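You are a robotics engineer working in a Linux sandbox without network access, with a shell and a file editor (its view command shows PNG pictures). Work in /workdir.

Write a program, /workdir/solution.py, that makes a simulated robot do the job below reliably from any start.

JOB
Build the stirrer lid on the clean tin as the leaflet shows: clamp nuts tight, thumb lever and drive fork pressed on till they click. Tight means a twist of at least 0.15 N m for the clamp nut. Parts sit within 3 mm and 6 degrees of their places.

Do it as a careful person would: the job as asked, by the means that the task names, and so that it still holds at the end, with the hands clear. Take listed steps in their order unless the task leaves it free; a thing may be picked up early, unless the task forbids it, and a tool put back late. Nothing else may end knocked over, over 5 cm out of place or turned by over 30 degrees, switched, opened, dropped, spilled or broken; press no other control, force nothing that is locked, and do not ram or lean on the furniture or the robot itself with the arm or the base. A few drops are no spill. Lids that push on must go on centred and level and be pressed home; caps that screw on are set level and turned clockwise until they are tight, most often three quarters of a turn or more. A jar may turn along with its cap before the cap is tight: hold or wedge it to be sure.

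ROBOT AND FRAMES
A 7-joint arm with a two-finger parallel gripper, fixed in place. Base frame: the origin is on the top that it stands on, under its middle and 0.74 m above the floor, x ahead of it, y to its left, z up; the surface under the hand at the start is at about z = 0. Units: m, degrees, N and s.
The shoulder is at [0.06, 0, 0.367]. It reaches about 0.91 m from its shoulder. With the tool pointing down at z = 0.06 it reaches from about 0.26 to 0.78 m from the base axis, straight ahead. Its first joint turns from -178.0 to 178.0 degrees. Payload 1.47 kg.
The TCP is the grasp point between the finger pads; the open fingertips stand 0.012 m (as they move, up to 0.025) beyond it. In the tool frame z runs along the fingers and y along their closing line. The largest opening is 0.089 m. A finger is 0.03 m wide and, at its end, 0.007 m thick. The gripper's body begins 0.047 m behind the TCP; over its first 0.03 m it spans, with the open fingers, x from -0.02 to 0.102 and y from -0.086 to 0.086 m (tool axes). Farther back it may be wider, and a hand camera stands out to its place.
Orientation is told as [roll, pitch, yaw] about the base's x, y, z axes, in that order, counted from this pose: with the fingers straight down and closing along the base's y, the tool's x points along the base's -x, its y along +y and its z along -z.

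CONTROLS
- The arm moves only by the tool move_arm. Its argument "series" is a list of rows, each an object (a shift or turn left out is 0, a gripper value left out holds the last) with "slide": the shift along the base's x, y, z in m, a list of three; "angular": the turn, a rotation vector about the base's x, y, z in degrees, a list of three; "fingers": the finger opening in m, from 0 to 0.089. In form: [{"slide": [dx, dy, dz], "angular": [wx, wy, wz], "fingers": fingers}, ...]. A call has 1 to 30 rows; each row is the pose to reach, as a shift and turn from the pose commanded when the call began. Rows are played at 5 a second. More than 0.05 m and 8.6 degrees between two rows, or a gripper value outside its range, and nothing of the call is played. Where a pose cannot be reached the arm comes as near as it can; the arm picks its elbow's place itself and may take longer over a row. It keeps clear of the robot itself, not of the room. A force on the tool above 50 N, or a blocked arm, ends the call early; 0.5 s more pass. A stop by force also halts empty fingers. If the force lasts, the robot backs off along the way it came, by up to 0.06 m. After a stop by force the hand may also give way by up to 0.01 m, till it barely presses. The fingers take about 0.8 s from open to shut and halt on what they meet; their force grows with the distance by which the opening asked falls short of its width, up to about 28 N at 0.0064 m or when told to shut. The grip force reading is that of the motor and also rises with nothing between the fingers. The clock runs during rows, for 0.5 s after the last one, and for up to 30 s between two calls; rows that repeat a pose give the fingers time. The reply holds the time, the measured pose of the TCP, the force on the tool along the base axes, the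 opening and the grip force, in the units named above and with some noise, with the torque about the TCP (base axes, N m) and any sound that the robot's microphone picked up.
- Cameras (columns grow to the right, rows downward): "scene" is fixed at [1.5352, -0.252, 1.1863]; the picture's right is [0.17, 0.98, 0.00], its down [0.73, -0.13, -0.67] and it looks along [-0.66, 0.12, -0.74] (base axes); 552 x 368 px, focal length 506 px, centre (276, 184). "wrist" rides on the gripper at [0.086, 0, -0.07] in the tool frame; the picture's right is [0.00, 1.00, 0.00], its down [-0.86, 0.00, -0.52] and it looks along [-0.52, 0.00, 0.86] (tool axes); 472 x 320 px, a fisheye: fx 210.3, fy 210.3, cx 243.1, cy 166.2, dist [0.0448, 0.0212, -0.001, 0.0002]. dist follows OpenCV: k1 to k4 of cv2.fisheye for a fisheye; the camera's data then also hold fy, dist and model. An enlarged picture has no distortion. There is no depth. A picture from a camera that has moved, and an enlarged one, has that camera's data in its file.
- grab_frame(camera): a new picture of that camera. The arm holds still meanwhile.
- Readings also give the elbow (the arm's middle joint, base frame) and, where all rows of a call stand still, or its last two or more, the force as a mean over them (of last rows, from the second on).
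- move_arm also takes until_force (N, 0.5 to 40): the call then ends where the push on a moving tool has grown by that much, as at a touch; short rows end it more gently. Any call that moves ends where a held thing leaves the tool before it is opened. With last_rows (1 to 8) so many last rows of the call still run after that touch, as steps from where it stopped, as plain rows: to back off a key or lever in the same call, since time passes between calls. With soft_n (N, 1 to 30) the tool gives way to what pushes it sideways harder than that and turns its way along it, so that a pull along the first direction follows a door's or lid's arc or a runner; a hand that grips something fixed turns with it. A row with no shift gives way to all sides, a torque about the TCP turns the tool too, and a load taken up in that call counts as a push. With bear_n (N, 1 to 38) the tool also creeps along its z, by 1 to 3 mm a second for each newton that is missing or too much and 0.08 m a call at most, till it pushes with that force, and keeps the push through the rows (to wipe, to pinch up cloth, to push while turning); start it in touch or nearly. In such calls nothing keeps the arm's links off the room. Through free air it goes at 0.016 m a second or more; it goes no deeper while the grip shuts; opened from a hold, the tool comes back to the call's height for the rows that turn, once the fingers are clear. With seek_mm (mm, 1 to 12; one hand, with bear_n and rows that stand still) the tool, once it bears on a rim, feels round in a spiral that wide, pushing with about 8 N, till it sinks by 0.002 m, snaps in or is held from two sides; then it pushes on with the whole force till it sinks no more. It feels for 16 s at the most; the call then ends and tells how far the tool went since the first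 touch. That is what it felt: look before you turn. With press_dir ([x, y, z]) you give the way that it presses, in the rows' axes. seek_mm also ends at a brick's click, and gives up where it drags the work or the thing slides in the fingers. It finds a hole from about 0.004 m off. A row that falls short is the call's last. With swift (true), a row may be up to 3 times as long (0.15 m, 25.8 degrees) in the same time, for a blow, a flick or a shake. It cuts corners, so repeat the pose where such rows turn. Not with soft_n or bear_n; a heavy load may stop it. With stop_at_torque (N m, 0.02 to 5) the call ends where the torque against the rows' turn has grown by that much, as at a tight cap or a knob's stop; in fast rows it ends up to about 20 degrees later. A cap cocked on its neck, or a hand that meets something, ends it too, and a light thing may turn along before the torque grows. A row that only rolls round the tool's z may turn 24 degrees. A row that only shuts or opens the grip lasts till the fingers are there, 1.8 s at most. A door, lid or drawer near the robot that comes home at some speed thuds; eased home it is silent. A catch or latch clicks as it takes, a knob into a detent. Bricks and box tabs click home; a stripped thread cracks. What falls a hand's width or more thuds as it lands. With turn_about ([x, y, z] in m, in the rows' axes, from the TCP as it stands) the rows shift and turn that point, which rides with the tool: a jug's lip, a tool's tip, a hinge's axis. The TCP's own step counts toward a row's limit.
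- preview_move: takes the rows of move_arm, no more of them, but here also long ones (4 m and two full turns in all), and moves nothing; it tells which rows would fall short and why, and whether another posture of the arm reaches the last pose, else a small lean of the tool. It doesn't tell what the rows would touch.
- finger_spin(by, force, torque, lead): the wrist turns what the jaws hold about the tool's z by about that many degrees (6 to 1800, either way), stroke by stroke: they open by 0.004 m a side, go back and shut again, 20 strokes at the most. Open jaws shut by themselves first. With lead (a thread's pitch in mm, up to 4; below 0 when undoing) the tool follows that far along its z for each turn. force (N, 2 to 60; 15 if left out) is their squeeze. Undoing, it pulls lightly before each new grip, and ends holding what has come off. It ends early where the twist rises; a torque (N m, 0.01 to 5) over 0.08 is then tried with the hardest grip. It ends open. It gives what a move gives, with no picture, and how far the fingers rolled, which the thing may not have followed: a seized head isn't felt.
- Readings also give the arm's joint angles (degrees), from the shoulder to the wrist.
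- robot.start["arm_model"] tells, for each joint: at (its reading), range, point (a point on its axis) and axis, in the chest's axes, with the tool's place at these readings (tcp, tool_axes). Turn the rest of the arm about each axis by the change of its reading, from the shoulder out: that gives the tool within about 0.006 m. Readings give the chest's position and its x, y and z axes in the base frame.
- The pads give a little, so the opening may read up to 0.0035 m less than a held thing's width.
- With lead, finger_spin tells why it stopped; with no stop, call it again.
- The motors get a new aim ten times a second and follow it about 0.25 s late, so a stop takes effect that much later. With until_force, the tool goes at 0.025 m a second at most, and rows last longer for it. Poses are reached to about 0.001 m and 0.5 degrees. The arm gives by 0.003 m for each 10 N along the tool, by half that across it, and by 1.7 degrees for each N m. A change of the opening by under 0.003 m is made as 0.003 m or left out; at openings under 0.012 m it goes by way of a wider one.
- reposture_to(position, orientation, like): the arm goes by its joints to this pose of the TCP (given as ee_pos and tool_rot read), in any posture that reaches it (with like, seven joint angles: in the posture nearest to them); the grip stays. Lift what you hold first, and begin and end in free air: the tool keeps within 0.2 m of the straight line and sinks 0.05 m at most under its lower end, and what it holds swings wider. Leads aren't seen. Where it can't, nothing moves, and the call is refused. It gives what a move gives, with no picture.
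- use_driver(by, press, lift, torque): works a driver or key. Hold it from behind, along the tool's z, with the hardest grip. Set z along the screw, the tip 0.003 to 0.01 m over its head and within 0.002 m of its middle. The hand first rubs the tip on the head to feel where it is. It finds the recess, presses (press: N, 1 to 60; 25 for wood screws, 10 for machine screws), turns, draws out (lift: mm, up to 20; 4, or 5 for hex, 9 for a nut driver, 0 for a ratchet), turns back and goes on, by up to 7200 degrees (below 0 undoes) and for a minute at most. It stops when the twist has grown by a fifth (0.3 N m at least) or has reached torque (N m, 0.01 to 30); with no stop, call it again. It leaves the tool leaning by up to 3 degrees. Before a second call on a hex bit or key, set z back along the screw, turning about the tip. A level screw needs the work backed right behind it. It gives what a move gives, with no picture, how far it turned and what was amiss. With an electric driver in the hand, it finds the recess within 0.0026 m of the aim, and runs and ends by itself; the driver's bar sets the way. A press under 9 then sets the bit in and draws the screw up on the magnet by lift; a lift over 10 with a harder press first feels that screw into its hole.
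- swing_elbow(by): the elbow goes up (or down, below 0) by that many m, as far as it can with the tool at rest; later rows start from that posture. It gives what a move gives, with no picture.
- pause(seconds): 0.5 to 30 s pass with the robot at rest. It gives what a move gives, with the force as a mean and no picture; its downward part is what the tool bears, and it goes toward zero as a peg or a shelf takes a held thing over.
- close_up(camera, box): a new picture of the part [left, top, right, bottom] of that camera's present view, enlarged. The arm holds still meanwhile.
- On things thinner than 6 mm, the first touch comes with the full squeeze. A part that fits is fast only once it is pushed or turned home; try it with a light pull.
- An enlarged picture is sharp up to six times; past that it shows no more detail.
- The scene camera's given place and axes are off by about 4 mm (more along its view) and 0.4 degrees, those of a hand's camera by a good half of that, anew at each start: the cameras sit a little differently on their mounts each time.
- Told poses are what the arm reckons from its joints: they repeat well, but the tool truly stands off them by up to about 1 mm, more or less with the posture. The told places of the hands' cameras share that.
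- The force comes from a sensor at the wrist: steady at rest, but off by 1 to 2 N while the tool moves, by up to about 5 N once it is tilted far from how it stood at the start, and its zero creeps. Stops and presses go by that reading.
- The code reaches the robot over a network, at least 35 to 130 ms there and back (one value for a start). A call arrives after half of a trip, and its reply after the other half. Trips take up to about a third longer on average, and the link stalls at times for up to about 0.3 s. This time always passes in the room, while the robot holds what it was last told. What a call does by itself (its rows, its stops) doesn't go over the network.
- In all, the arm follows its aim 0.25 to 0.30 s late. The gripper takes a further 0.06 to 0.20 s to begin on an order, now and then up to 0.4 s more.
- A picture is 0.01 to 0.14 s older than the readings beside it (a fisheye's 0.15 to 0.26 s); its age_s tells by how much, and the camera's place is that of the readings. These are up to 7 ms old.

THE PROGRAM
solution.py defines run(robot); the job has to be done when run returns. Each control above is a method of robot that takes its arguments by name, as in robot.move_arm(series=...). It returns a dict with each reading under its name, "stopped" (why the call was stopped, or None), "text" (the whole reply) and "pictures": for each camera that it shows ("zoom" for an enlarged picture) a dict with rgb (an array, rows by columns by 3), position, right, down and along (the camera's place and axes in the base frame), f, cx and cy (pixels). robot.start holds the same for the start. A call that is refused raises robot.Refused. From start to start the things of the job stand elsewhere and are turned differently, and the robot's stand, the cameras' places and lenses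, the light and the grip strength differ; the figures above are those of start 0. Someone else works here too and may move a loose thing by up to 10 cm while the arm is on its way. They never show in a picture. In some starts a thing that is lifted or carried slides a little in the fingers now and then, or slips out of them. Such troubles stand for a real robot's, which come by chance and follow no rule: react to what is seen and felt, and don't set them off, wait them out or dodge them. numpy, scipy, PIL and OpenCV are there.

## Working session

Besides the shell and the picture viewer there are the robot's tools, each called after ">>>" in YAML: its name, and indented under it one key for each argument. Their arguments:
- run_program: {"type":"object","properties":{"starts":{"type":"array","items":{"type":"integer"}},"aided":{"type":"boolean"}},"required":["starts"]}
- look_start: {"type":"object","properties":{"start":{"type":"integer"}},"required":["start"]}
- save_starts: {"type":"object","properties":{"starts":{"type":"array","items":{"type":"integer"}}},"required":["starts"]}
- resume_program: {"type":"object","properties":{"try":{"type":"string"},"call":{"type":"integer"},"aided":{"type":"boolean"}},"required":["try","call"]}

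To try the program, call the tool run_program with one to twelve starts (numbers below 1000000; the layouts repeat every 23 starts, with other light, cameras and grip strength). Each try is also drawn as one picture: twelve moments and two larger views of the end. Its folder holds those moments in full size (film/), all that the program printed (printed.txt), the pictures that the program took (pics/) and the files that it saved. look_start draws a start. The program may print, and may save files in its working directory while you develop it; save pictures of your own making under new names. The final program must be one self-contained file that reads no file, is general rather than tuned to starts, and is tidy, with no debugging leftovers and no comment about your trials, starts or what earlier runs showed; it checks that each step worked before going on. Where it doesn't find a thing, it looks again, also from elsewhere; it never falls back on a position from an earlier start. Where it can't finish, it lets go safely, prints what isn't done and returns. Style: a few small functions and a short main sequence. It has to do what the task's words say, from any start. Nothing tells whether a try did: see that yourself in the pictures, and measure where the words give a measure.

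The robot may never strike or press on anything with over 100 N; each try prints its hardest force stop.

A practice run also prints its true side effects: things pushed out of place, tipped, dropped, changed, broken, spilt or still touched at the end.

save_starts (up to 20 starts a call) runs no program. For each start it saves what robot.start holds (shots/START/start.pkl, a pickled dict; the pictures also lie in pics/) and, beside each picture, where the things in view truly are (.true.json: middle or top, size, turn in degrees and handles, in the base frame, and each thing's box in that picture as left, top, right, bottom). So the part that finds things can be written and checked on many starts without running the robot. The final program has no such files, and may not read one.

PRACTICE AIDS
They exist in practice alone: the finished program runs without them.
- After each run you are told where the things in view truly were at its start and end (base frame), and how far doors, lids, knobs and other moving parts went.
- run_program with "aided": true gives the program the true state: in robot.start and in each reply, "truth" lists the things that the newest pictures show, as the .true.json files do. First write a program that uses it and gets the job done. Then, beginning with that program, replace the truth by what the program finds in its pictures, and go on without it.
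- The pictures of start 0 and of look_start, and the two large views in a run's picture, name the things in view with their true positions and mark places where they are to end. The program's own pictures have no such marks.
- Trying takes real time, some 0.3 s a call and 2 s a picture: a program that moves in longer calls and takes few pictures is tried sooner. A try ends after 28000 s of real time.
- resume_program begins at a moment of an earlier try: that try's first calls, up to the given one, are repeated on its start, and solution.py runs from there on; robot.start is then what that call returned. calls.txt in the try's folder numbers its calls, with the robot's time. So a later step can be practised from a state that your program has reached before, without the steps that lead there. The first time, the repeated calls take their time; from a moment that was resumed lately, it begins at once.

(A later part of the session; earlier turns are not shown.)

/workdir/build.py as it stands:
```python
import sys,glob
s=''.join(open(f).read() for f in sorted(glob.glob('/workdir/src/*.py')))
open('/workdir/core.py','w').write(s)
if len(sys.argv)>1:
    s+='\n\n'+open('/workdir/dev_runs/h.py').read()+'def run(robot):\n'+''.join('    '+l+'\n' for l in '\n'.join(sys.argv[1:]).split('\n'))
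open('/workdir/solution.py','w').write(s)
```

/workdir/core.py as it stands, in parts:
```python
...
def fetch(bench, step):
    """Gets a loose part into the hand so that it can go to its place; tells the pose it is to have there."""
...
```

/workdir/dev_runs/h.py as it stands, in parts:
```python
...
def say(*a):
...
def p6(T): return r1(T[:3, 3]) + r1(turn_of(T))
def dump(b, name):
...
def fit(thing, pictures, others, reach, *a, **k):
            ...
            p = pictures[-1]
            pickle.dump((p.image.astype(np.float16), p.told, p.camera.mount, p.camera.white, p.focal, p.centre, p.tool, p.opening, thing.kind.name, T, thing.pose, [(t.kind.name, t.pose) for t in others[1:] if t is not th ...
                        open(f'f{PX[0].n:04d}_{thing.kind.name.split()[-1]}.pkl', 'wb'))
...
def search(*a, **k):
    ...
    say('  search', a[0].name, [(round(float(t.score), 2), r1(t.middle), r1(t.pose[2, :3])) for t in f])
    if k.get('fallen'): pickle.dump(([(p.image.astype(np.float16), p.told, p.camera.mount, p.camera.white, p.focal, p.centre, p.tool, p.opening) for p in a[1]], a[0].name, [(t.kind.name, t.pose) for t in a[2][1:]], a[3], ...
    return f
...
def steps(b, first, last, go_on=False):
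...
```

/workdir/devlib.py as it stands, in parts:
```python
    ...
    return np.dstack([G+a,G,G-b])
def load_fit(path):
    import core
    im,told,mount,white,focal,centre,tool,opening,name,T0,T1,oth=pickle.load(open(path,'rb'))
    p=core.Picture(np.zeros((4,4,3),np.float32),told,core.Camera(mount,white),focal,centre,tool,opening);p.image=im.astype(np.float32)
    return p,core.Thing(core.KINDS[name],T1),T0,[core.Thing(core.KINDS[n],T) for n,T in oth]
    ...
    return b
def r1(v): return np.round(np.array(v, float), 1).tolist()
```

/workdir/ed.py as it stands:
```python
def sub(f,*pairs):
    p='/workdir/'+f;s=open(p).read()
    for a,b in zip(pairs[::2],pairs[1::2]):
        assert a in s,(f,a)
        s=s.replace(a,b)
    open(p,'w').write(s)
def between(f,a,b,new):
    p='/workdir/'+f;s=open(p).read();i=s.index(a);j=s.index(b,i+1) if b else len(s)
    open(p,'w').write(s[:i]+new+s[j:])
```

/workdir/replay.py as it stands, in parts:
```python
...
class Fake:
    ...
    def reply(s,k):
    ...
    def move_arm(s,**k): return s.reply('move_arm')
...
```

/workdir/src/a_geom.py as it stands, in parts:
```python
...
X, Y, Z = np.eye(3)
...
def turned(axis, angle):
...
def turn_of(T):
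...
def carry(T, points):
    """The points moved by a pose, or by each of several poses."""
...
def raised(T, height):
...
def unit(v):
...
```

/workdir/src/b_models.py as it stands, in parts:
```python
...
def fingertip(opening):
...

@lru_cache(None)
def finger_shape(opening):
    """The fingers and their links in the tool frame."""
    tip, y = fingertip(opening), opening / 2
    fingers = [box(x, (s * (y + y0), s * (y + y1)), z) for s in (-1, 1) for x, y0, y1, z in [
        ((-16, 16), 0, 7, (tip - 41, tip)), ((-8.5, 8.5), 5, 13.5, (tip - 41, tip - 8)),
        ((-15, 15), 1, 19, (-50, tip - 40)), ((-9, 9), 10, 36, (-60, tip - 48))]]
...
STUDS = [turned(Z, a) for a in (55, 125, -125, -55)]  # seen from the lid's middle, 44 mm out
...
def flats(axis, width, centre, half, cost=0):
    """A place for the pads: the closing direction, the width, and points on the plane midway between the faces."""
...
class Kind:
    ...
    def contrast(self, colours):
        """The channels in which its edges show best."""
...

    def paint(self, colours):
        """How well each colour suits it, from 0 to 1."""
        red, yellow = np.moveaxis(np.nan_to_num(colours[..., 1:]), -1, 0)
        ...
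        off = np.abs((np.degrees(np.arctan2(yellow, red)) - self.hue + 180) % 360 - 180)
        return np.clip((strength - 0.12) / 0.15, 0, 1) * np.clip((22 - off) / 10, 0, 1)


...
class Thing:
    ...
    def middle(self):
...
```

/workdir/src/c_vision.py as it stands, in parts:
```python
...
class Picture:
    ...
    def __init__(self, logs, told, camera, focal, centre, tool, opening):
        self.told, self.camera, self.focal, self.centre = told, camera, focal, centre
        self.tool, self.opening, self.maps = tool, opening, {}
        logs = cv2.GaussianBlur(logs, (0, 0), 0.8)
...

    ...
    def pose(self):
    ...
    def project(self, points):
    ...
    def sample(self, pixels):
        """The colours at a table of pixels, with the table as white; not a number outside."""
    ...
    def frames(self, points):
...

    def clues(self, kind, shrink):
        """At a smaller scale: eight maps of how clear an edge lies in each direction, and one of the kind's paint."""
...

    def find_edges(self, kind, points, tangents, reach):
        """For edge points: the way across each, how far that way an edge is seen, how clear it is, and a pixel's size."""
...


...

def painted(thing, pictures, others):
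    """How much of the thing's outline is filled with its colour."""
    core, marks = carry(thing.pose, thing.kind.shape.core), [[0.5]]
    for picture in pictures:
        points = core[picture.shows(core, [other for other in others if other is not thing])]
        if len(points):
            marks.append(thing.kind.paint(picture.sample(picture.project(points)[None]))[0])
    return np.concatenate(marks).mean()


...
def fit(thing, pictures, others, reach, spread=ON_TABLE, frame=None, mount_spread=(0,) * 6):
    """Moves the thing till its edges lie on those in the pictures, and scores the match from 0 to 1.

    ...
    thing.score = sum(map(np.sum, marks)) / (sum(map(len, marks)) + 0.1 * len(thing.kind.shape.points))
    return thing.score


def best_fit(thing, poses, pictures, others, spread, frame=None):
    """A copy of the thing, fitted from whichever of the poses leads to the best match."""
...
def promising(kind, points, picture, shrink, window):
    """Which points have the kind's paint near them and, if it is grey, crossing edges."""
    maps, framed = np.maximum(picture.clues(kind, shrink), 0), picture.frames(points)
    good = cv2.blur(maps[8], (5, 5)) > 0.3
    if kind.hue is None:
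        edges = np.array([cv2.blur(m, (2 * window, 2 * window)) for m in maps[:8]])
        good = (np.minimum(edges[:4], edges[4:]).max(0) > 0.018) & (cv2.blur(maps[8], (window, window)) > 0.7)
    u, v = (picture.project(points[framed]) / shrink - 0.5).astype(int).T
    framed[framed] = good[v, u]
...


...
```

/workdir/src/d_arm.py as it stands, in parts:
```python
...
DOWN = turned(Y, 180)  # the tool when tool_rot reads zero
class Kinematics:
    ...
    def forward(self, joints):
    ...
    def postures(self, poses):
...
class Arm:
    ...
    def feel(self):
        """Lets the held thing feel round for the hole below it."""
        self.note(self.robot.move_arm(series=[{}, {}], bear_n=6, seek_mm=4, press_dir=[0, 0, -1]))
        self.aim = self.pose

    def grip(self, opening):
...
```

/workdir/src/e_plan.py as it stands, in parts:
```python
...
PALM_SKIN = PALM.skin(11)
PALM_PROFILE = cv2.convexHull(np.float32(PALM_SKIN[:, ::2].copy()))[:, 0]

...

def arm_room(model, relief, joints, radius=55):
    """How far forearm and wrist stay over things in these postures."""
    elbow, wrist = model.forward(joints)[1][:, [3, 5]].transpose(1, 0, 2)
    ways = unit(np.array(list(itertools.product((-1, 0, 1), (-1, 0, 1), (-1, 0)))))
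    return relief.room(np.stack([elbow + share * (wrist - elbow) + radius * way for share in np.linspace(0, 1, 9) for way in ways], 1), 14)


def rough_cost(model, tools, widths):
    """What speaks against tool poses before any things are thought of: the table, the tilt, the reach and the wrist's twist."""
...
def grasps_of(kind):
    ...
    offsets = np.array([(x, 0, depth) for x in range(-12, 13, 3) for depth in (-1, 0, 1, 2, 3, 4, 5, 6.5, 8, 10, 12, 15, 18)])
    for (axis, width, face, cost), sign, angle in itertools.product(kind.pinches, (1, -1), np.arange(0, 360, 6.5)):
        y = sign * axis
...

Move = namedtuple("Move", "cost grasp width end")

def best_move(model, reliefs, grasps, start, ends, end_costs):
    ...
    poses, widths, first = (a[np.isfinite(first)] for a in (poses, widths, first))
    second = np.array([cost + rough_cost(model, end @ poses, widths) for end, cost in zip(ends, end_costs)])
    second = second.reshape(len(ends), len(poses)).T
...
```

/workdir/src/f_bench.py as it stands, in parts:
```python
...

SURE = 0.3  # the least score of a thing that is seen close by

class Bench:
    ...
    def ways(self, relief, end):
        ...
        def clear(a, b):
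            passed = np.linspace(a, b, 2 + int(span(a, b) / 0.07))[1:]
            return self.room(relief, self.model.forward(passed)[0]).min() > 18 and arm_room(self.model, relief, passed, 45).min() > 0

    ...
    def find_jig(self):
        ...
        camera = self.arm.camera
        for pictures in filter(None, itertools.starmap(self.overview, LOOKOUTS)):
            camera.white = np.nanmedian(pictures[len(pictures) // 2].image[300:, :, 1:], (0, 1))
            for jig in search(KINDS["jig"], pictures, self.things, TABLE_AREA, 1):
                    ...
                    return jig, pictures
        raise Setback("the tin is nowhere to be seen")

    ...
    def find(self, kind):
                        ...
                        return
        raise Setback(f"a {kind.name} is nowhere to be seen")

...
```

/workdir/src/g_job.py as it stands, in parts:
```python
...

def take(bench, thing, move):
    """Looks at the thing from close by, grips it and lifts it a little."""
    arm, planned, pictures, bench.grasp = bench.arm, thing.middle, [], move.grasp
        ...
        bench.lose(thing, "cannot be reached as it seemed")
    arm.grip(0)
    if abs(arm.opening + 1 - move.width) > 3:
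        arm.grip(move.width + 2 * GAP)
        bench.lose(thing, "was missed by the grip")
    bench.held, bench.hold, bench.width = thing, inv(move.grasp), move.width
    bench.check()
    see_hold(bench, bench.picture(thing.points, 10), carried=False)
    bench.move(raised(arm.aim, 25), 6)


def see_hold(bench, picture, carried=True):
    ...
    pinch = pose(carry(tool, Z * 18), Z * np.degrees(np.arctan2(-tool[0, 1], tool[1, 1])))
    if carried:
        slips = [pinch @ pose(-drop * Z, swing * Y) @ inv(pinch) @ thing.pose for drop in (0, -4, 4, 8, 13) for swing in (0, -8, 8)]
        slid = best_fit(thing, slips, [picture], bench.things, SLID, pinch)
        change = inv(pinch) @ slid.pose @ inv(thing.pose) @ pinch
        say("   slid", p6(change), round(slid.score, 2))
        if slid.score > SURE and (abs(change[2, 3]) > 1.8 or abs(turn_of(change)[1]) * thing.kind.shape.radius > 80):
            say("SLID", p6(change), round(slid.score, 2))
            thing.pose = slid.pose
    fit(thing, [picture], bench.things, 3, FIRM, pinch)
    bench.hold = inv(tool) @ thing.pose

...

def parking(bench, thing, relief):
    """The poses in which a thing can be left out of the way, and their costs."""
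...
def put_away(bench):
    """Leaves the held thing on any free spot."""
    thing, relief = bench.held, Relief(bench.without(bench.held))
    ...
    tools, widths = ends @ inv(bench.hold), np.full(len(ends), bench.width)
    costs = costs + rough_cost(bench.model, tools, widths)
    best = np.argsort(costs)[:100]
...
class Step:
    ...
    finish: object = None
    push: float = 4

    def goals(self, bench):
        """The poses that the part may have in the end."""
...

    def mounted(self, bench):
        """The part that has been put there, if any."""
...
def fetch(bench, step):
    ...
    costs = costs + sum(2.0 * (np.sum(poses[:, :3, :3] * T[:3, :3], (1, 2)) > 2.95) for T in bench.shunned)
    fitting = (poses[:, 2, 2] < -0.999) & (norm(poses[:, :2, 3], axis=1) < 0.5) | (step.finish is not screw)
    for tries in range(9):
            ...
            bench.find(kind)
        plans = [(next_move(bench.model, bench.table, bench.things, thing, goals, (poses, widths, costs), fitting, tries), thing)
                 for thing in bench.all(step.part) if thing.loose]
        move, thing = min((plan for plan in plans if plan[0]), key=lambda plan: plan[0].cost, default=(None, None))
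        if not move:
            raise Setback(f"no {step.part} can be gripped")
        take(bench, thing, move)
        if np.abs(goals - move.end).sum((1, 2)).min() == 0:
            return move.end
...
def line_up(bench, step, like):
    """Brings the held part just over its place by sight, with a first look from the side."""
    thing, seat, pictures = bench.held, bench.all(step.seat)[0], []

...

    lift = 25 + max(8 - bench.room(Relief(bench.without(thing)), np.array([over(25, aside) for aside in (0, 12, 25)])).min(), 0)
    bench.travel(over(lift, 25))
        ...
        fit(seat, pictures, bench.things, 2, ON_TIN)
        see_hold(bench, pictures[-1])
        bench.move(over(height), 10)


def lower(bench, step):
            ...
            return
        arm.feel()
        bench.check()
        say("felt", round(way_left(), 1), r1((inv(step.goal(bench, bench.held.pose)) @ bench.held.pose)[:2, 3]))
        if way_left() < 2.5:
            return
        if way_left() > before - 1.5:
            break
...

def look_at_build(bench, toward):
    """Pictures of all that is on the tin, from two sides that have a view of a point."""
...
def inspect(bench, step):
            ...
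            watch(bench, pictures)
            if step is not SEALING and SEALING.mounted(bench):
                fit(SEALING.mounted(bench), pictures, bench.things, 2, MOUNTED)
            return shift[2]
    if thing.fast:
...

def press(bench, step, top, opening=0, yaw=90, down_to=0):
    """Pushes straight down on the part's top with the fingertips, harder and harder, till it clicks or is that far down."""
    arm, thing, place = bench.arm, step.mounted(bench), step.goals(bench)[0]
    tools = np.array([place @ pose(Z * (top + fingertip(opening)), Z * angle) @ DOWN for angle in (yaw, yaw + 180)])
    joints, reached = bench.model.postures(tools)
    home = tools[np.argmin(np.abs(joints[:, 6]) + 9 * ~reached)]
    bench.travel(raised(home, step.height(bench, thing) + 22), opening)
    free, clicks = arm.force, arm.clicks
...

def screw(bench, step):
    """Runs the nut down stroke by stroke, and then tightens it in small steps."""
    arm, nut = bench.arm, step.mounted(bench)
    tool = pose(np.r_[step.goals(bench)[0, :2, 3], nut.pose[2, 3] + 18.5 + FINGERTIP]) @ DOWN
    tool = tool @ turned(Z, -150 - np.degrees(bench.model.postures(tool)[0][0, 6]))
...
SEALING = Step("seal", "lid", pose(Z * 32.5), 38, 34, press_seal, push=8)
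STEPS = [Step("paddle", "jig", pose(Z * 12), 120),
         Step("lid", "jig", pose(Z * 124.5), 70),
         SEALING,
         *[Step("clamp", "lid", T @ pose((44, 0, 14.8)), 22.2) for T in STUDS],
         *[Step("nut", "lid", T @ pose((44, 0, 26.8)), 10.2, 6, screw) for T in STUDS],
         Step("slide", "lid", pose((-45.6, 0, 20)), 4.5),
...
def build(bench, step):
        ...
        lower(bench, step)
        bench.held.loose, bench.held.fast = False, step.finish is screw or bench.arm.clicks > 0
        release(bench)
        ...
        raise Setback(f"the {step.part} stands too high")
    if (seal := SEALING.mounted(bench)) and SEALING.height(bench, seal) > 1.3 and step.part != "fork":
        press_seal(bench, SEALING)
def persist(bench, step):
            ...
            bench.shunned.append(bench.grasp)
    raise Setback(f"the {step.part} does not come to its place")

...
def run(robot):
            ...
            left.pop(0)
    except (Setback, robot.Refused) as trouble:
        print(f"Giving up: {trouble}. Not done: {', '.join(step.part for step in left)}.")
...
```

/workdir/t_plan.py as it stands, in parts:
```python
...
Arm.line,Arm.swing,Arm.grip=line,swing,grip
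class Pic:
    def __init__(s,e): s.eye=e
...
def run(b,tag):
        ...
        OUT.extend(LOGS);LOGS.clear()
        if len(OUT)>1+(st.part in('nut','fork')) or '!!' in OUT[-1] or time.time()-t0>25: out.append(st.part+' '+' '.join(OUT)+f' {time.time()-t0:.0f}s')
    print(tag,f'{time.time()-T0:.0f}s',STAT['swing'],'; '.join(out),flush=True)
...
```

```bash
cd /workdir; cp -r src tmp/src_025; cat > tmp/e1.py <<'E'
from ed import *
# ---- vision
sub('src/b_models.py',
'''    def paint(self, colours):
        """How well each colour suits it, from 0 to 1."""''','''    def paint(self, colours, tolerance=22):
        """How well each colour suits it, from 0 to 1."""''',
'np.clip((22 - off) / 10, 0, 1)','np.clip((tolerance - off) / 10, 0, 1)')
sub('src/c_vision.py',
'self.tool, self.opening, self.maps = tool, opening, {}','self.tool, self.opening = tool, opening',
'''def painted(thing, pictures, others):''','def painted(thing, pictures, others, tolerance=22):',
'thing.kind.paint(picture.sample(picture.project(points)[None]))[0])','thing.kind.paint(picture.sample(picture.project(points)[None]), tolerance)[0])',
'''    return thing.score


def best_fit''','''    thing.score *= painted(thing, pictures, others, 70) > 0.2  # in a deep shadow the hue is unsure
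    return thing.score


def best_fit''',
'''    for picture in pictures:
        picture.maps = {}
''','')
between('src/c_vision.py','    def clues(self','    def find_edges','''    @lru_cache(1)
    def clues(self, kind, shrink):
        """At a smaller scale: eight maps of how clear an edge lies in each direction, and one of the kind's paint."""
        small = cv2.resize(self.image, None, fx=1 / shrink, fy=1 / shrink, interpolation=cv2.INTER_AREA)
        small[..., 1:] -= self.camera.white
        dy, dx = (np.nan_to_num(slope, copy=False) for slope in np.gradient(kind.contrast(small), axis=(0, 1)))
        xx, xy, yy = (cv2.GaussianBlur((a * b).sum(2), (0, 0), 0.8) for a, b in [(dx, dx), (dx, dy), (dy, dy)])
        maps = np.repeat(np.float32(kind.paint(small))[None], 9, 0)
        for layer, angle in enumerate(np.arange(8, dtype=np.float32) * np.pi / 4):
            clear = np.maximum((xx - yy) * np.cos(angle) + 2 * xy * np.sin(angle), 0) / (xx + yy + 0.03 ** 2)
            maps[layer] = cv2.GaussianBlur(clear * clear, (0, 0), 0.8)
        maps[:, [0, -1]] = maps[..., [0, -1]] = -1  # the border stands for all that is outside
        return maps

''')
sub('src/c_vision.py',
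'''    maps, framed = np.maximum(picture.clues(kind, shrink), 0), picture.frames(points)
    good = cv2.blur(maps[8], (5, 5)) > 0.3
    if kind.hue is None:
        edges = np.array([cv2.blur(m, (2 * window, 2 * window)) for m in maps[:8]])
        good = (np.minimum(edges[:4], edges[4:]).max(0) > 0.018) & (cv2.blur(maps[8], (window, window)) > 0.7)
''','''    def near(layer, size):
        return cv2.blur(np.maximum(picture.clues(kind, shrink)[layer], 0), (size, size))

    framed, good = picture.frames(points), near(8, 5) > 0.3
    if kind.hue is None:
        crossing = [np.minimum(near(layer, 2 * window), near(layer + 4, 2 * window)) > 0.018 for layer in range(4)]
        good = np.any(crossing, 0) & (near(8, window) > 0.7)
''')
# ---- arm
sub('src/d_arm.py',
'''        """Lets the held thing feel round for the hole below it."""
        self.note(self.robot.move_arm(series=[{}, {}], bear_n=6, seek_mm=4, press_dir=[0, 0, -1]))
        self.aim = self.pose
''','''        """Lets the held thing feel round for the hole below it; tells what blocked the arm, or None."""
        stopped = self.note(self.robot.move_arm(series=[{}, {}], bear_n=6, seek_mm=4, press_dir=[0, 0, -1]))["stopped"]
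        self.aim = self.pose
        return stopped if stopped and "blocked" in stopped else None
''')
# ---- planning
between('src/e_plan.py','def arm_room','def rough_cost','''def arm_room(model, relief, joints, radius=55):
    """How far forearm and wrist, taken as a chain of balls, stay over things in these postures."""
    _, points, axes = model.forward(joints)
    centres = [points[:, 5] - back * axes[:, 4] for back in range(0, 360, 45)] + [points[:, 5] + side * axes[:, 5] for side in (-35, 35)]
    return relief.room(np.stack([points[:, 3], *centres])[:, :, None] + radius * BOWL, 14).min(0)


''')
sub('src/e_plan.py',
'''PALM_PROFILE = cv2''','''BOWL = unit(np.array([way for way in itertools.product(range(-2, 3), range(-2, 3), range(-2, 1)) if np.abs(way).max() == 2]))
PALM_PROFILE = cv2''',
'''@lru_cache(None)
def grasps_of(kind):
    """Tool poses in a thing's frame for its pinches, with their widths and with costs for a scant hold."""''',
'''def grasps_for(pinches):
    """Tool poses in a thing's frame for these pinches, with their widths and with costs for a scant hold."""''',
'itertools.product(kind.pinches, (1, -1)','itertools.product(pinches, (1, -1)',
'''Move = namedtuple(''','''@lru_cache(None)
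def grasps_of(kind):
    return grasps_for(kind.pinches)


Move = namedtuple(''')
open('src/e_plan.py','a').write('''

def drag_move(model, table, things, thing):
    """A pinch from any side with which the thing can be pulled along the table toward a free spot."""
    reliefs, back, pinches = (Relief(things), Relief([other for other in things if other is not thing])), inv(thing.pose), []
    ways, spots = carry(np.array([turned(Z, angle) for angle in range(0, 360, 10)]), X[None])[:, 0], free_spots(model, table, reliefs[1], thing)
    for way in ways[:18]:
        along = (thing.points - thing.middle) @ way
        if np.ptp(along) < 80:
            pinches += flats(back[:3, :3] @ way, np.ptp(along), carry(back, thing.middle + way * (along.min() + along.max()) / 2), (3, 3, 3))
    shifts = [50 * way for way in ways if all(reliefs[1].under(thing.points + gone * way, 1).max() < 3 for gone in (10, 30, 50))]
    if not (pinches and spots and shifts):
        return None
    costs = [min(norm(thing.middle + shift - spot) / 10 for spot, _ in spots) for shift in shifts]
    return best_move(model, reliefs, grasps_for(pinches), thing.pose, np.array([pose(shift) @ thing.pose for shift in shifts]), costs)
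''')
# ---- bench
sub('src/f_bench.py','arm_room(self.model, relief, passed, 45)','arm_room(self.model, relief, passed, 48)',
'''SURE = 0.3''','''class DeadEnd(Exception):
    """It is no use to try again."""


SURE = 0.3''',
'''        for pictures in filter(None, itertools.starmap(self.overview, LOOKOUTS)):
            for guess''','''        for pictures in filter(None, itertools.starmap(self.overview, LOOKOUTS * 2)):
            for guess''',
'raise Setback(f"a {kind.name} is nowhere','raise DeadEnd(f"a {kind.name} is nowhere',
'raise Setback("the tin is nowhere','raise DeadEnd("the tin is nowhere')
# ---- job
sub('src/g_job.py',
'''def take(bench, thing, move):
    """Looks at the thing from close by, grips it and lifts it a little."""''','''def close_on(bench, thing, move):
    """Looks at the thing from close by and shuts the fingers on it."""''',
'''    arm.grip(0)
    if abs(arm.opening + 1 - move.width) > 3:''','''    arm.grip(0)
    bench.width = move.width


def take(bench, thing, move):
    """Grips the thing and lifts it a little."""
    arm = bench.arm
    close_on(bench, thing, move)
    if abs(arm.opening + 1 - move.width) > 3:''',
'bench.held, bench.hold, bench.width = thing, inv(move.grasp), move.width','bench.held, bench.hold = thing, inv(move.grasp)',
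'''def parking(''','''def drag(bench, thing):
    """Pulls a thing out of a place where it cannot be gripped properly; it may turn on the way."""
    move = drag_move(bench.model, bench.table, bench.things, thing)
    if not move:
        bench.lose(thing, "cannot be gripped")
    close_on(bench, thing, move)
    bench.move(raised(move.end @ move.grasp, 1), 5, touch=8)
    thing.pose = bench.arm.pose @ inv(move.grasp)
    release(bench)
    bench.forget(thing)


def parking(''',
'''    """Leaves the held thing on any free spot."""''','''    """Leaves the held thing on a free spot, rather not where the hand has just met trouble."""''',
'costs = costs + rough_cost(bench.model, tools, widths)','costs = costs + rough_cost(bench.model, tools, widths) + 5 * (norm(ends[:, :3, 3] - thing.middle, axis=1) < 50)',
'''    push: float = 4
''','''    push: float = 4
    fastens: object = None  # the step of the part that this one holds down
''',
'(step.finish is not screw)','(step.part != "nut")',
'''        plans = [(next_move(bench.model, bench.table, bench.things, thing, goals, (poses, widths, costs), fitting, tries), thing)
                 for thing in bench.all(step.part) if thing.loose]
        move, thing = min((plan for plan in plans if plan[0]), key=lambda plan: plan[0].cost, default=(None, None))
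        if not move:
            raise Setback(f"no {step.part} can be gripped")
''','''        plans = [(next_move(bench.model, bench.table, bench.things, thing, goals, (poses, widths, costs), fitting, tries), thing)
                 for thing in bench.all(step.part) if thing.loose]
        move, thing = min(plans, key=lambda plan: plan[0].cost if plan[0] else np.inf)
        if not move:
            drag(bench, thing)
            continue
''',
'''        see_hold(bench, pictures[-1])
        bench.move(over(height), 10)''','''        see_hold(bench, pictures[-1])
        if relief.room(carry(over(-step.entry + step.stop), PALM_SKIN), 2) < 0:
            raise Setback(f"the {step.part} has swung in the fingers")
        bench.move(over(height), 10)''',
'thing, seat, pictures = bench.held, bench.all(step.seat)[0], []','thing, seat, relief, pictures = bench.held, bench.all(step.seat)[0], Relief(bench.without(bench.held)), []',
'bench.room(Relief(bench.without(thing)), np.array([over(25','bench.room(relief, np.array([over(25',
'''        arm.feel()
        bench.check()
''','''        bench.check(arm.feel())
''',
'''        if way_left() < 2.5:
            return
''','''        if norm((bench.held.pose - step.goals(bench)[0])[:2, 3]) > 7:
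            raise Setback(f"the {step.part} has slipped past its place")
        if way_left() < 2.5:
            return
''',
'''            if step is not SEALING and SEALING.mounted(bench):
                fit(SEALING.mounted(bench), pictures, bench.things, 2, MOUNTED)
''','''            see_neighbours(bench, step, pictures)
''',
'''def look_at_build(''','''def see_neighbours(bench, step, pictures):
    """Measures anew what may have moved in this step: the seal, and the clamp under a nut."""
    if step is not SEALING and SEALING.mounted(bench):
        fit(SEALING.mounted(bench), pictures, bench.things, 2, MOUNTED)
    if step.fastens:
        clamp, goal = step.fastens.mounted(bench), step.fastens.goals(bench)[0]
        seen = best_fit(clamp, [goal @ turned(Z, yaw) for yaw in (-5, 0, 5)], pictures, bench.things, (1, 1, 0.5, 0.5, 0.5, 8))
        clamp.pose = seen.pose if seen.score > SURE else clamp.pose
        say("SKEW", round(step.fastens.skew(bench), 1), round(seen.score, 2))


def look_at_build(''',
'''    def mounted(self, bench):''','''    def skew(self, bench):
        """How far the mounted part is turned on its seat."""
        like = self.mounted(bench).pose
        return turn_of(inv(self.goal(bench, like)) @ like)[2]

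    def mounted(self, bench):''',
'''    arm, thing, place = bench.arm, step.mounted(bench), step.goals(bench)[0]
    tools = np.array([place @ pose(Z * (top + fingertip(opening)), Z * angle) @ DOWN for angle in (yaw, yaw + 180)])
    joints, reached = bench.model.postures(tools)
    home = tools[np.argmin(np.abs(joints[:, 6]) + 9 * ~reached)]
''','''    arm, thing = bench.arm, step.mounted(bench)
    home = upright_tool(bench, step.goals(bench)[0] @ pose(Z * top, Z * yaw), opening)
''',
'''def press(bench''','''def upright_tool(bench, frame, opening):
    """The easier of the two upright tool poses that have the fingertips at the frame and close along its y."""
    tools = np.array([frame @ pose(Z * fingertip(opening), Z * angle) @ DOWN for angle in (0, 180)])
    joints, reached = bench.model.postures(tools)
    return tools[np.argmin(np.abs(joints[:, 6]) + 9 * ~reached)]


def press(bench''',
'''def screw(bench, step):
    """Runs the nut down stroke by stroke, and then tightens it in small steps."""
    arm, nut = bench.arm, step.mounted(bench)
''','''def square(bench, step):
    """Sets a clamp straight on its stud by a pinch at its outer end."""
    tool = upright_tool(bench, step.goals(bench)[0] @ pose((28, 0, 4.5)), 16)
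    bench.travel(raised(tool, 15), 27)
    if not bench.move(tool, 2, touch=5):
        bench.arm.grip(0)
        bench.arm.grip(27)
    bench.move(raised(bench.arm.aim, 30), 8)


def screw(bench, step):
    """Runs the nut down stroke by stroke on a straight clamp, and then tightens it in small steps."""
    arm, nut = bench.arm, step.mounted(bench)
    if abs(step.fastens.skew(bench)) > 2:
        square(bench, step.fastens)
''',
'''STEPS = [Step("paddle"''','''CLAMPING = [Step("clamp", "lid", T @ pose((44, 0, 14.8)), 22.2) for T in STUDS]
STEPS = [Step("paddle"''',
'''         *[Step("clamp", "lid", T @ pose((44, 0, 14.8)), 22.2) for T in STUDS],
         *[Step("nut", "lid", T @ pose((44, 0, 26.8)), 10.2, 6, screw) for T in STUDS],''','''         *CLAMPING,
         *[Step("nut", "lid", clamp.place @ pose(Z * 12), 10.2, 6, screw, fastens=clamp) for clamp in CLAMPING],''',
'step.finish is screw or bench','step.part == "nut" or bench',
'''    if (seal := SEALING''','''    if step.fastens and abs(step.fastens.skew(bench)) > 4.5:
        raise Setback("the clamp has turned under its nut")
    if (seal := SEALING''',
'except (Setback, robot.Refused) as trouble:','except Exception as trouble:',
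'raise Setback(f"the {step.part} does not come to its place")','raise DeadEnd(f"the {step.part} does not come to its place")')
between('src/g_job.py','    if carried:\n','    bench.hold = inv(tool)','''    slips = [pinch @ pose(-drop * Z, swing * Y) @ inv(pinch) @ thing.pose for drop in (0, -4, 4, 8, 13) for swing in (0, -8, 8)]
    fit(thing, [picture], bench.things, 3, FIRM, pinch)
    if carried and (slid := best_fit(thing, slips, [picture], bench.things, SLID, pinch)).score > max(thing.score + 0.045, SURE):
        say("SLID", p6(inv(pinch) @ slid.pose @ inv(thing.pose) @ pinch), round(slid.score, 2))
        thing.pose = slid.pose
''')
E
./py tmp/e1.py && python3 build.py && ./py tmp/mem.py 7 | cut -c1-80; sed -i 's/^class Pic:/C.see_neighbours=lambda *a:None\nclass Pic:/' t_plan.py; (./py t_plan.py 0 1 2 3 4 5 > tmp/p1.txt &  ./py t_plan.py 6 7 8 9 10 11 > tmp/p2.txt; wait); cat tmp/p1.txt tmp/p2.txt
```

```text
import (86, 86)
(1014, 967, 3) 5 (204, 176)
jig (204, 190) 3 [np.float64(0.36)]
leaflet (226, 190) 5 [np.float64(0.3)]
lid (226, 191) 3 [np.float64(0.5)]
clamp rest (226, 191) 1 [np.float64(0.18)]
paddle (276, 204) 3 [np.float64(0.45)]
lever (301, 212) 2 [np.float64(0.66)]
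seal (313, 212) 2 [np.float64(0.4)]
clamp (313, 212) 4 [np.float64(0.42), np.float64(0.39), np.float64(0.38), np.flo
nut (316, 212) 3 [np.float64(0.37), np.float64(0.32), np.float64(0.28), np.float
slide (316, 217) 5 [np.float64(0.52)]
fork (323, 244) 6 [np.float64(0.52)]
spring (323, 257) 3 [np.float64(0.47)]
(323, 245)
clamp 48810 (336, 203) 1
nut 140832 (421, 203) 4
spring 140832 (421, 268) 1
0 62s 136 nut c9t1/1 c5t51/-39 c0t0/0 11s
1 75s 145 lid c10t5/6 c0t6/6 5s; nut c8t1/1 c5t-45/46 c0t0/0 18s; nut c9t-1/-1 c5t51/-39 c0t0/0 12s; nut c9t-14/-14 c5t-45/46 c0t0/0 6s
2 77s 146 lid c10t-3/-3 c5t-52/-52 line short 5 at [819.9, -296.2, 46.3] 10s; nut c9t-7/-8 c5t-45/46 c0t0/0 12s; nut c9t-14/-14 c5t-45/46 c0t0/0 6s
3 61s 119 
4 81s 140 nut c8t-6/-6 c5t-45/46 c0t0/0 19s; nut c9t20/21 c5t51/-39 c0t0/0 13s; nut c10t27/27 c5t51/-39 c0t0/0 6s
5 83s 138 clamp c5t-20/-20 c1t20/-6 7s; nut c8t-21/-21 c4t51/-39 c0t0/0 6s
6 68s 132 nut c9t-1/-1 c5t51/-39 c0t0/0 10s; nut c8t-1/-1 c5t-38/52 c0t0/0 6s
7 86s 137 lid c5t25/25 c3t26/26 7s; nut c8t-8/-8 c6t58/-33 c5t0/0 16s; nut c9t-7/-8 c5t58/-33 c0t0/0 6s
8 68s 124 nut c9t8/8 c5t-45/46 c0t0/0 6s
9 77s 141 nut c8t-1/-1 c5t-45/46 c0t0/0 11s; nut c9t18/19 c5t-45/46 c0t0/0 7s
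10 63s 132 nut c9t-14/-14 c4t51/-39 c0t0/0 6s
11 76s 138 nut c8t-20/-21 c4t51/-39 c0t0/0 12s; nut c9t-27/-27 c4t51/-39 c0t0/0 6s
```

```bash
cd /workdir; python3 - <<'E'
import sys;sys.path.insert(0,'/workdir')
from ed import *
sub('src/e_plan.py','second = np.array([cost + rough_cost(model, end @ poses, widths) for','second = np.array([np.float32(cost + rough_cost(model, end @ poses, widths)) for')
E
python3 build.py; cat > t_rand.py <<'E'
"""random places for one part in stored layouts: can it be brought to its goal?"""
from t_plan import *
import t_plan as TP
rng=np.random.default_rng(int(sys.argv[1]));N=int(sys.argv[2]);bad=0;drags=0
_drag=C.drag
def drag(b,t):
    m=drag_move(b.model,b.table,b.things,t)
    if not m: raise Setback('no drag')
    OUT.append(f'DRAG c{m.cost:.0f} {r1((m.end-t.pose)[:2,3])}');C.close_on(b,t,m);t.pose=pose(carry(m.end,t.kind.shape.middle),Z*rng.uniform(-30,30))@pose(-carry(m.end,t.kind.shape.middle))@m.end;C.release(b)
C.drag=drag
for it in range(N):
    s=int(rng.integers(12));b=world(s);k=int(rng.choice([2,3,7,11,12,13,14,14]));st=STEPS[k]
    small=[t for t in b.things if t.kind.shape.radius<50]
    far=sorted(small,key=lambda t:-norm(t.middle[:2]))
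    base=(far[int(rng.integers(3))] if rng.random()<.6 else small[rng.integers(len(small))]).middle*(1,1,0)
    for p in STEPS[:k]:
        t=[t for t in b.all(p.part) if t.loose][0];t.pose=p.goals(b)[0];t.loose=False
    L=[t for t in b.all(st.part) if t.loose];t=L[0]
    for o in L[1:]: o.loose=False
    rel=Relief(b.without(t))
    for _ in range(200):
        t.pose=pose(base+rng.uniform(0,70)*carry(turned(Z,rng.uniform(0,360)),X),Z*rng.uniform(0,360))@t.kind.rests[t.kind.usual]
        if rel.under(t.points,12).max()==0 and norm(t.middle[:2]-(60,0))<860: break
    at=r1(t.middle[:2]);OUT.clear();LOGS.clear();t0=time.time()
    gap=cv2.distanceTransform(np.uint8(rel.heights==0),cv2.DIST_L2,3)[tuple((t.points[:,:2]-rel.CORNER).astype(int).T)].min()
    try: C.fetch(b,st)
    except Setback as e: OUT.append(f'!!{e}');bad+=1
    if any('DRAG' in o or '!!' in o for o in OUT) or len(OUT)>3: print(s,st.part,at,f'r{norm(np.subtract(at,(60,0))):.0f} gap{gap:.0f}',' '.join(OUT),*LOGS,f'{time.time()-t0:.0f}s',flush=True)
print('bad',bad,'of',N)
E
(timeout 550 ./py t_rand.py 1 70 > tmp/p1.txt 2>&1 &  timeout 550 ./py t_rand.py 2 70 > tmp/p2.txt 2>&1; wait); cut -c1-220 tmp/p1.txt tmp/p2.txt
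```

```text
2 nut [786.4, 28.9] r727 gap41 DRAG c7 [-50.0, 0.0] c5t51/-39 c0t0/0 6s
4 clamp [837.1, -354.5] r854 gap16 !!no drag 3s
1 nut [803.0, -328.1] r812 gap19 DRAG c22 [-17.1, 47.0] DRAG c16 [-32.1, 38.3] DRAG c12 [0.0, 50.0] c16t12/12 c5t-38/52 c0t0/0 17s
9 fork [815.4, 19.2] r756 gap180 DRAG c10 [-50.0, 0.0] c6t42/-59 6s
2 clamp [850.5, -22.4] r791 gap19 DRAG c15 [-38.3, 32.1] c1t-33/-7 4s
bad 1 of 70
6 fork [713.5, -311.8] r724 gap90 DRAG c7 [-43.3, 25.0] c8t16/-85 6s
bad 0 of 70
```

```bash
cd /workdir; python3 - <<'E'
import sys;sys.path.insert(0,'/workdir')
from ed import *
sub('dev_runs/h.py','pickle.dump((p.image.astype(np.float16), p.told','pickle.dump((pack(p.image), p.told',
'pickle.dump(([(p.image.astype(np.float16), p.told','pickle.dump(([(pack(p.image), p.told',
'def r1(v)','''def pack(im): return cv2.imencode('.png', np.nan_to_num(np.clip((im - (2, -2, -2)) * 63.5 + .5, 1, 255)).astype(np.uint8))[1].tobytes()
def r1(v)''')
open('dev_runs/h.py','a').write('''def skew_test(b):
    st = STEPS[10]; say('SKEWTEST'); yaw = 7 if b.arm.robot.start["pictures"]["scene"]["position"][2] * 1e4 % 2 < 1 else -7
    tool = upright_tool(b, st.fastens.goals(b)[0] @ turned(Z, yaw) @ pose((28, 0, 4.5)), 16)
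    b.travel(raised(tool, 15), 31)
    if not b.move(tool, 2, touch=5): b.arm.grip(0); b.arm.wait(); say('pinch', yaw, r1(b.arm.force), b.arm.reply['ft_torque']); b.arm.grip(31)
    b.move(raised(b.arm.aim, 30), 8)
''')
sub('devlib.py','p.image=im.astype(np.float32)','p.image=unpack(im)','def load_fit','''def unpack(im):
    if not isinstance(im,bytes): return im.astype(np.float32)
    a=cv2.imdecode(np.frombuffer(im,np.uint8),1).astype(np.float32);a[a==0]=np.nan
    return a/np.float32(63.5)+np.float32((2,-2,-2))
def load_fit''')
E
python3 build.py "b=begin(robot); steps(b,0,11); skew_test(b); steps(b,10,15)"; python3 -c "import solution"; rm -rf runs/01* runs/02[0-2]*/f*.pkl; du -sh runs
```

```text
3.9G	runs
```

>>> run_program:
  starts: [7,9,1,25,26,28]

```text
start 7: the program ran to its end; ended at 2257 s after 1610 calls; force stops 0; side effects: none; picture: runs/026_start7/film.png
truly, at the start (base frame, m): stirrer paddle middle [0.25, -0.139, 0.092], turned -64.0 degrees; stirrer lid middle [0.789, -0.245, 0.027], turned -126.0 degrees; shaft seal middle [0.624, -0.278, 0.007], turned -5.0 degrees; rim clamp middle [0.708, 0.026, 0.007], turned -95.0 degrees; rim clamp middle [0.305, 0.043, 0.007], turned -46.0 degrees; rim clamp middle [0.521, 0.161, 0.007], turned -21.0 degrees; rim clamp middle [0.301, 0.174, 0.007], turned 79.0 degrees; pouring slide middle [0.621, 0.014, 0.012], turned -106.0 degrees; lever spring middle [0.348, -0.095, 0.009], turned 108.0 degrees; clamp nut middle [0.683, -0.066, 0.011], turned -9.0 degrees; clamp nut middle [0.428, -0.183, 0.011], turned 93.0 degrees; clamp nut middle [0.343, 0.124, 0.011], turned 164.0 degrees; clamp nut middle [0.468, -0.04, 0.011], turned 97.0 degrees; thumb lever middle [0.511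, -0.266, 0.006], turned 171.0 degrees; drive fork middle [0.756, -0.429, 0.008], turned -106.0 degrees; clamp rest middle [0.46, 0.148, 0.006], turned 135.0 degrees
truly, at the end (base frame, m): stirrer paddle middle [0.567, -0.141, 0.104], turned -43.0 degrees; stirrer lid middle [0.547, -0.122, 0.152], turned 136.0 degrees; shaft seal middle [0.567, -0.141, 0.166], turned -4.0 degrees; rim clamp middle [0.516, -0.15, 0.14], turned -171.0 degrees; rim clamp middle [0.574, -0.09, 0.14], turned 81.0 degrees; rim clamp middle [0.558, -0.191, 0.14], turned -99.0 degrees; rim clamp middle [0.617, -0.131, 0.14], turned 12.0 degrees; pouring slide middle [0.599, -0.172, 0.157], turned -44.0 degrees; clamp nut middle [0.573, -0.097, 0.166], turned 31.0 degrees; clamp nut middle [0.523, -0.149, 0.166], turned -140.0 degrees; clamp nut middle [0.56, -0.184, 0.166], turned -140.0 degrees; clamp nut middle [0.61, -0.132, 0.166], turned -87.0 degrees; thumb lever middle [0.523, -0.097, 0.176], turned 134.0 degrees; drive fork middle [0.567, -0.141, 0.198], turned 135.0 degrees
survey 69 321
Trying again: the nut is not where it was.
Trying again: the clamp slipped out of the hand.
Trying again: the nut slipped out of the hand.
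Trying again: the nut is not where it was.
done 1185 2353
Trying again: the fork does not go in.
done 1610 2958

start 9: the program ran to its end; ended at 1783 s after 1280 calls; force stops 1, the hardest at 50 N; side effects: none; picture: runs/026_start9/film.png
truly, at the start (base frame, m): stirrer paddle middle [0.263, 0.077, 0.092], turned -132.0 degrees; stirrer lid middle [0.81, -0.215, 0.027], turned 169.0 degrees; shaft seal middle [0.359, 0.123, 0.007], turned -58.0 degrees; rim clamp middle [0.328, 0.26, 0.007], turned -50.0 degrees; rim clamp middle [0.378, 0.183, 0.007], turned 80.0 degrees; rim clamp middle [0.575, 0.09, 0.007], turned 86.0 degrees; rim clamp middle [0.248, 0.254, 0.007], turned -17.0 degrees; pouring slide middle [0.797, -0.007, 0.012], turned -158.0 degrees; lever spring middle [0.602, 0.139, 0.009], turned -10.0 degrees; clamp nut middle [0.539, 0.162, 0.011], turned 68.0 degrees; clamp nut middle [0.356, -0.036, 0.011], turned -28.0 degrees; clamp nut middle [0.208, 0.178, 0.011], turned -89.0 degrees; clamp nut middle [0.508, 0.251, 0.011], turned 94.0 degrees; thumb lever middle [0.329, -0.111, 0.006], turned -162.0 degrees; drive fork middle [0.672, -0.116, 0.008], turned -82.0 degrees; clamp rest middle [0.389, 0.29, 0.006], turned 135.0 degrees
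truly, at the end (base frame, m): stirrer lid middle [0.476, 0.018, 0.152], turned 135.0 degrees; shaft seal middle [0.495, -0.002, 0.166], turned -177.0 degrees; rim clamp middle [0.445, -0.01, 0.14], turned -171.0 degrees; rim clamp middle [0.504, 0.049, 0.14], turned 78.0 degrees; rim clamp middle [0.545, 0.007, 0.14], turned 9.0 degrees; rim clamp middle [0.485, -0.051, 0.14], turned -101.0 degrees; pouring slide middle [0.527, -0.033, 0.157], turned 135.0 degrees; lever spring middle [0.452, 0.043, 0.16], turned -24.0 degrees; clamp nut middle [0.538, 0.006, 0.166], turned 144.0 degrees; clamp nut middle [0.502, 0.042, 0.166], turned 148.0 degrees; clamp nut middle [0.451, -0.009, 0.166], turned -38.0 degrees; clamp nut middle [0.487, -0.044, 0.166], turned -126.0 degrees; thumb lever middle [0.452, 0.042, 0.176], turned 134.0 degrees; drive fork middle [0.495, -0.002, 0.198], turned -49.0 degrees
survey 69 332
Trying again: the paddle is not where it was.
Trying again: the paddle slipped out of the hand.
Trying again: the arm stopped: stopped in row 5: the force on the tool passed its limit at 50 N (the readings are from after the stop); the commanded pose is now the measured one.
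Trying again: the paddle slipped out of the hand.
Trying again: the nut has shifted.
done 1031 2053
done 1280 2469

start 1: the program ran to its end; ended at 2153 s after 1465 calls; force stops 0; side effects: wt lever is still touched; picture: runs/026_start1/film.png
truly, at the start (base frame, m): stirrer paddle middle [0.242, 0.106, 0.092], turned 38.0 degrees; stirrer lid middle [0.7, 0.004, 0.027], turned 128.0 degrees; shaft seal middle [0.521, -0.186, 0.007], turned -35.0 degrees; rim clamp middle [0.553, 0.232, 0.007], turned 169.0 degrees; rim clamp middle [0.259, 0.373, 0.007], turned -69.0 degrees; rim clamp middle [0.255, 0.23, 0.007], turned 116.0 degrees; rim clamp middle [0.4, 0.126, 0.007], turned -130.0 degrees; pouring slide middle [0.407, -0.089, 0.012], turned -30.0 degrees; lever spring middle [0.537, 0.109, 0.009], turned -141.0 degrees; clamp nut middle [0.323, 0.153, 0.011], turned 103.0 degrees; clamp nut middle [0.337, 0.016, 0.011], turned -19.0 degrees; clamp nut middle [0.291, 0.408, 0.011], turned 152.0 degrees; clamp nut middle [0.483, 0.157, 0.011], turned 142.0 degrees; thumb lever middle [0.713, -0.244, 0.006], turned 65.0 degrees; drive fork middle [0.744, -0.323, 0.008], turned 19.0 degrees; clamp rest middle [0.389, 0.29, 0.006], turned 135.0 degrees
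truly, at the end (base frame, m): stirrer paddle middle [0.495, 0.0, 0.104], turned -45.0 degrees; stirrer lid middle [0.476, 0.019, 0.152], turned 136.0 degrees; shaft seal middle [0.496, 0.0, 0.166], turned -48.0 degrees; rim clamp middle [0.503, 0.05, 0.14], turned 80.0 degrees; rim clamp middle [0.445, -0.009, 0.14], turned -171.0 degrees; rim clamp middle [0.545, 0.01, 0.14], turned 10.0 degrees; rim clamp middle [0.486, -0.049, 0.14], turned -101.0 degrees; pouring slide middle [0.526, -0.032, 0.157], turned -44.0 degrees; clamp nut middle [0.502, 0.044, 0.166], turned 132.0 degrees; clamp nut middle [0.538, 0.009, 0.166], turned 42.0 degrees; clamp nut middle [0.451, -0.008, 0.166], turned 167.0 degrees; clamp nut middle [0.487, -0.043, 0.166], turned 142.0 degrees; thumb lever middle [0.45, 0.045, 0.183], turned -45.0 degrees; drive fork middle [0.744, -0.323, 0.008], turned 19.0 degrees; clamp rest middle [0.389, 0.29, 0.006], turned 135.0 degrees; leaflet middle [0.46, -0.379, 0.133], turned 135.0 degrees
survey 69 333
Trying again: the nut has shifted.
Trying again: the clamp has shifted.
done 980 2047
Trying again: the spring has shifted.
Trying again: the lever does not go in.
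Trying again: the lever does not go in.
Trying again: the lever does not go in.
Trying again: the lever does not go in.
Trying again: the lever does not go in.
Trying again: the lever does not go in.
Trying again: the lever does not go in.
Trying again: the lever does not go in.
step 13 failed DeadEnd('the lever does not come to its place') 1465

start 25: the program ran to its end; ended at 1946 s after 1383 calls; force stops 0; side effects: none; picture: runs/026_start25/film.png
truly, at the start (base frame, m): stirrer paddle middle [0.274, -0.022, 0.092], turned -135.0 degrees; stirrer lid middle [0.838, -0.286, 0.027], turned -158.0 degrees; shaft seal middle [0.598, -0.225, 0.007], turned 126.0 degrees; rim clamp middle [0.603, 0.054, 0.007], turned 63.0 degrees; rim clamp middle [0.282, 0.28, 0.007], turned 165.0 degrees; rim clamp middle [0.311, 0.117, 0.007], turned -48.0 degrees; rim clamp middle [0.635, 0.117, 0.007], turned 17.0 degrees; pouring slide middle [0.363, 0.021, 0.012], turned -36.0 degrees; lever spring middle [0.409, 0.185, 0.009], turned 84.0 degrees; clamp nut middle [0.577, 0.146, 0.011], turned -174.0 degrees; clamp nut middle [0.324, 0.209, 0.011], turned 7.0 degrees; clamp nut middle [0.368, 0.411, 0.011], turned -58.0 degrees; clamp nut middle [0.451, 0.119, 0.011], turned 80.0 degrees; thumb lever middle [0.785, -0.038, 0.006], turned -162.0 degrees; drive fork middle [0.627, -0.112, 0.008], turned 158.0 degrees; clamp rest middle [0.424, 0.255, 0.006], turned 135.0 degrees
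truly, at the end (base frame, m): stirrer paddle middle [0.531, -0.036, 0.104], turned -44.0 degrees; stirrer lid middle [0.512, -0.017, 0.152], turned 134.0 degrees; shaft seal middle [0.531, -0.036, 0.166], turned 116.0 degrees; rim clamp middle [0.539, 0.013, 0.14], turned 79.0 degrees; rim clamp middle [0.48, -0.045, 0.14], turned -169.0 degrees; rim clamp middle [0.581, -0.027, 0.14], turned 10.0 degrees; rim clamp middle [0.521, -0.085, 0.14], turned -102.0 degrees; pouring slide middle [0.563, -0.068, 0.157], turned 134.0 degrees; clamp nut middle [0.487, -0.043, 0.166], turned 76.0 degrees; clamp nut middle [0.539, 0.007, 0.166], turned 101.0 degrees; clamp nut middle [0.522, -0.079, 0.166], turned 54.0 degrees; clamp nut middle [0.574, -0.029, 0.166], turned 122.0 degrees; thumb lever middle [0.488, 0.008, 0.176], turned 134.0 degrees; drive fork middle [0.531, -0.036, 0.198], turned 135.0 degrees
survey 69 333
Trying again: the arm finds no way.
Trying again: the arm finds no way.
Trying again: the arm finds no way.
Trying again: the nut is not where it was.
Trying again: the nut has shifted.
done 1057 2181
Trying again: the lever has slipped past its place.
done 1383 2668

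start 26: the program ran to its end; ended at 1671 s after 1185 calls; force stops 0; side effects: none; picture: runs/026_start26/film.png
truly, at the start (base frame, m): stirrer paddle middle [0.269, -0.118, 0.092], turned 48.0 degrees; stirrer lid middle [0.738, -0.097, 0.027], turned -55.0 degrees; shaft seal middle [0.433, 0.024, 0.007], turned -178.0 degrees; rim clamp middle [0.339, 0.177, 0.007], turned 19.0 degrees; rim clamp middle [0.57, 0.089, 0.007], turned 19.0 degrees; rim clamp middle [0.39, -0.141, 0.007], turned -88.0 degrees; rim clamp middle [0.469, 0.231, 0.007], turned 130.0 degrees; pouring slide middle [0.665, -0.223, 0.012], turned -37.0 degrees; lever spring middle [0.348, 0.002, 0.009], turned 141.0 degrees; clamp nut middle [0.558, 0.141, 0.011], turned -29.0 degrees; clamp nut middle [0.627, 0.025, 0.011], turned -115.0 degrees; clamp nut middle [0.268, 0.082, 0.011], turned -145.0 degrees; clamp nut middle [0.349, 0.36, 0.011], turned -46.0 degrees; thumb lever middle [0.625, -0.378, 0.006], turned -45.0 degrees; drive fork middle [0.558, -0.249, 0.008], turned 61.0 degrees; clamp rest middle [0.424, 0.184, 0.006], turned 135.0 degrees
truly, at the end (base frame, m): stirrer paddle middle [0.531, -0.108, 0.104], turned -45.0 degrees; stirrer lid middle [0.512, -0.089, 0.152], turned 135.0 degrees; shaft seal middle [0.531, -0.108, 0.166], turned 51.0 degrees; rim clamp middle [0.522, -0.157, 0.14], turned -100.0 degrees; rim clamp middle [0.579, -0.098, 0.14], turned 14.0 degrees; rim clamp middle [0.539, -0.058, 0.14], turned 79.0 degrees; rim clamp middle [0.482, -0.116, 0.14], turned -169.0 degrees; pouring slide middle [0.563, -0.141, 0.157], turned -45.0 degrees; clamp nut middle [0.574, -0.1, 0.166], turned 22.0 degrees; clamp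 nut middle [0.538, -0.064, 0.166], turned 79.0 degrees; clamp nut middle [0.487, -0.115, 0.166], turned 161.0 degrees; clamp nut middle [0.523, -0.151, 0.166], turned 129.0 degrees; thumb lever middle [0.488, -0.064, 0.176], turned 135.0 degrees; drive fork middle [0.531, -0.108, 0.198], turned 136.0 degrees
survey 69 321
Trying again: the arm finds no way.
done 933 1946
done 1185 2323

start 28: the program ran to its end; ended at 1696 s after 1219 calls; force stops 0; side effects: none; picture: runs/026_start28/film.png
truly, at the start (base frame, m): stirrer paddle middle [0.266, 0.063, 0.092], turned -125.0 degrees; stirrer lid middle [0.807, -0.27, 0.027], turned 51.0 degrees; shaft seal middle [0.725, -0.1, 0.007], turned -115.0 degrees; rim clamp middle [0.385, -0.086, 0.007], turned 30.0 degrees; rim clamp middle [0.427, 0.021, 0.007], turned 113.0 degrees; rim clamp middle [0.619, 0.069, 0.007], turned -171.0 degrees; rim clamp middle [0.321, 0.191, 0.007], turned 49.0 degrees; pouring slide middle [0.774, -0.068, 0.012], turned 74.0 degrees; lever spring middle [0.435, -0.197, 0.009], turned 145.0 degrees; clamp nut middle [0.275, -0.064, 0.011], turned -166.0 degrees; clamp nut middle [0.324, -0.017, 0.011], turned -125.0 degrees; clamp nut middle [0.392, 0.092, 0.011], turned 127.0 degrees; clamp nut middle [0.585, 0.128, 0.011], turned 144.0 degrees; thumb lever middle [0.404, -0.142, 0.006], turned -146.0 degrees; drive fork middle [0.644, -0.202, 0.008], turned -140.0 degrees; leaflet middle [0.592, -0.472, 0.133], turned 133.0 degrees
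truly, at the end (base frame, m): stirrer paddle middle [0.567, -0.071, 0.104], turned 132.0 degrees; stirrer lid middle [0.548, -0.052, 0.152], turned 134.0 degrees; shaft seal middle [0.568, -0.071, 0.165], turned -140.0 degrees; rim clamp middle [0.617, -0.063, 0.14], turned 10.0 degrees; rim clamp middle [0.576, -0.022, 0.14], turned 79.0 degrees; rim clamp middle [0.516, -0.08, 0.14], turned -170.0 degrees; rim clamp middle [0.558, -0.12, 0.14], turned -100.0 degrees; pouring slide middle [0.599, -0.105, 0.157], turned 134.0 degrees; clamp nut middle [0.523, -0.078, 0.166], turned 142.0 degrees; clamp nut middle [0.61, -0.064, 0.166], turned 68.0 degrees; clamp nut middle [0.575, -0.028, 0.166], turned -5.0 degrees; clamp nut middle [0.559, -0.114, 0.166], turned 83.0 degrees; thumb lever middle [0.524, -0.027, 0.176], turned 134.0 degrees; drive fork middle [0.567, -0.071, 0.198], turned 133.0 degrees
survey 69 291
done 941 1972
done 1219 2386
```

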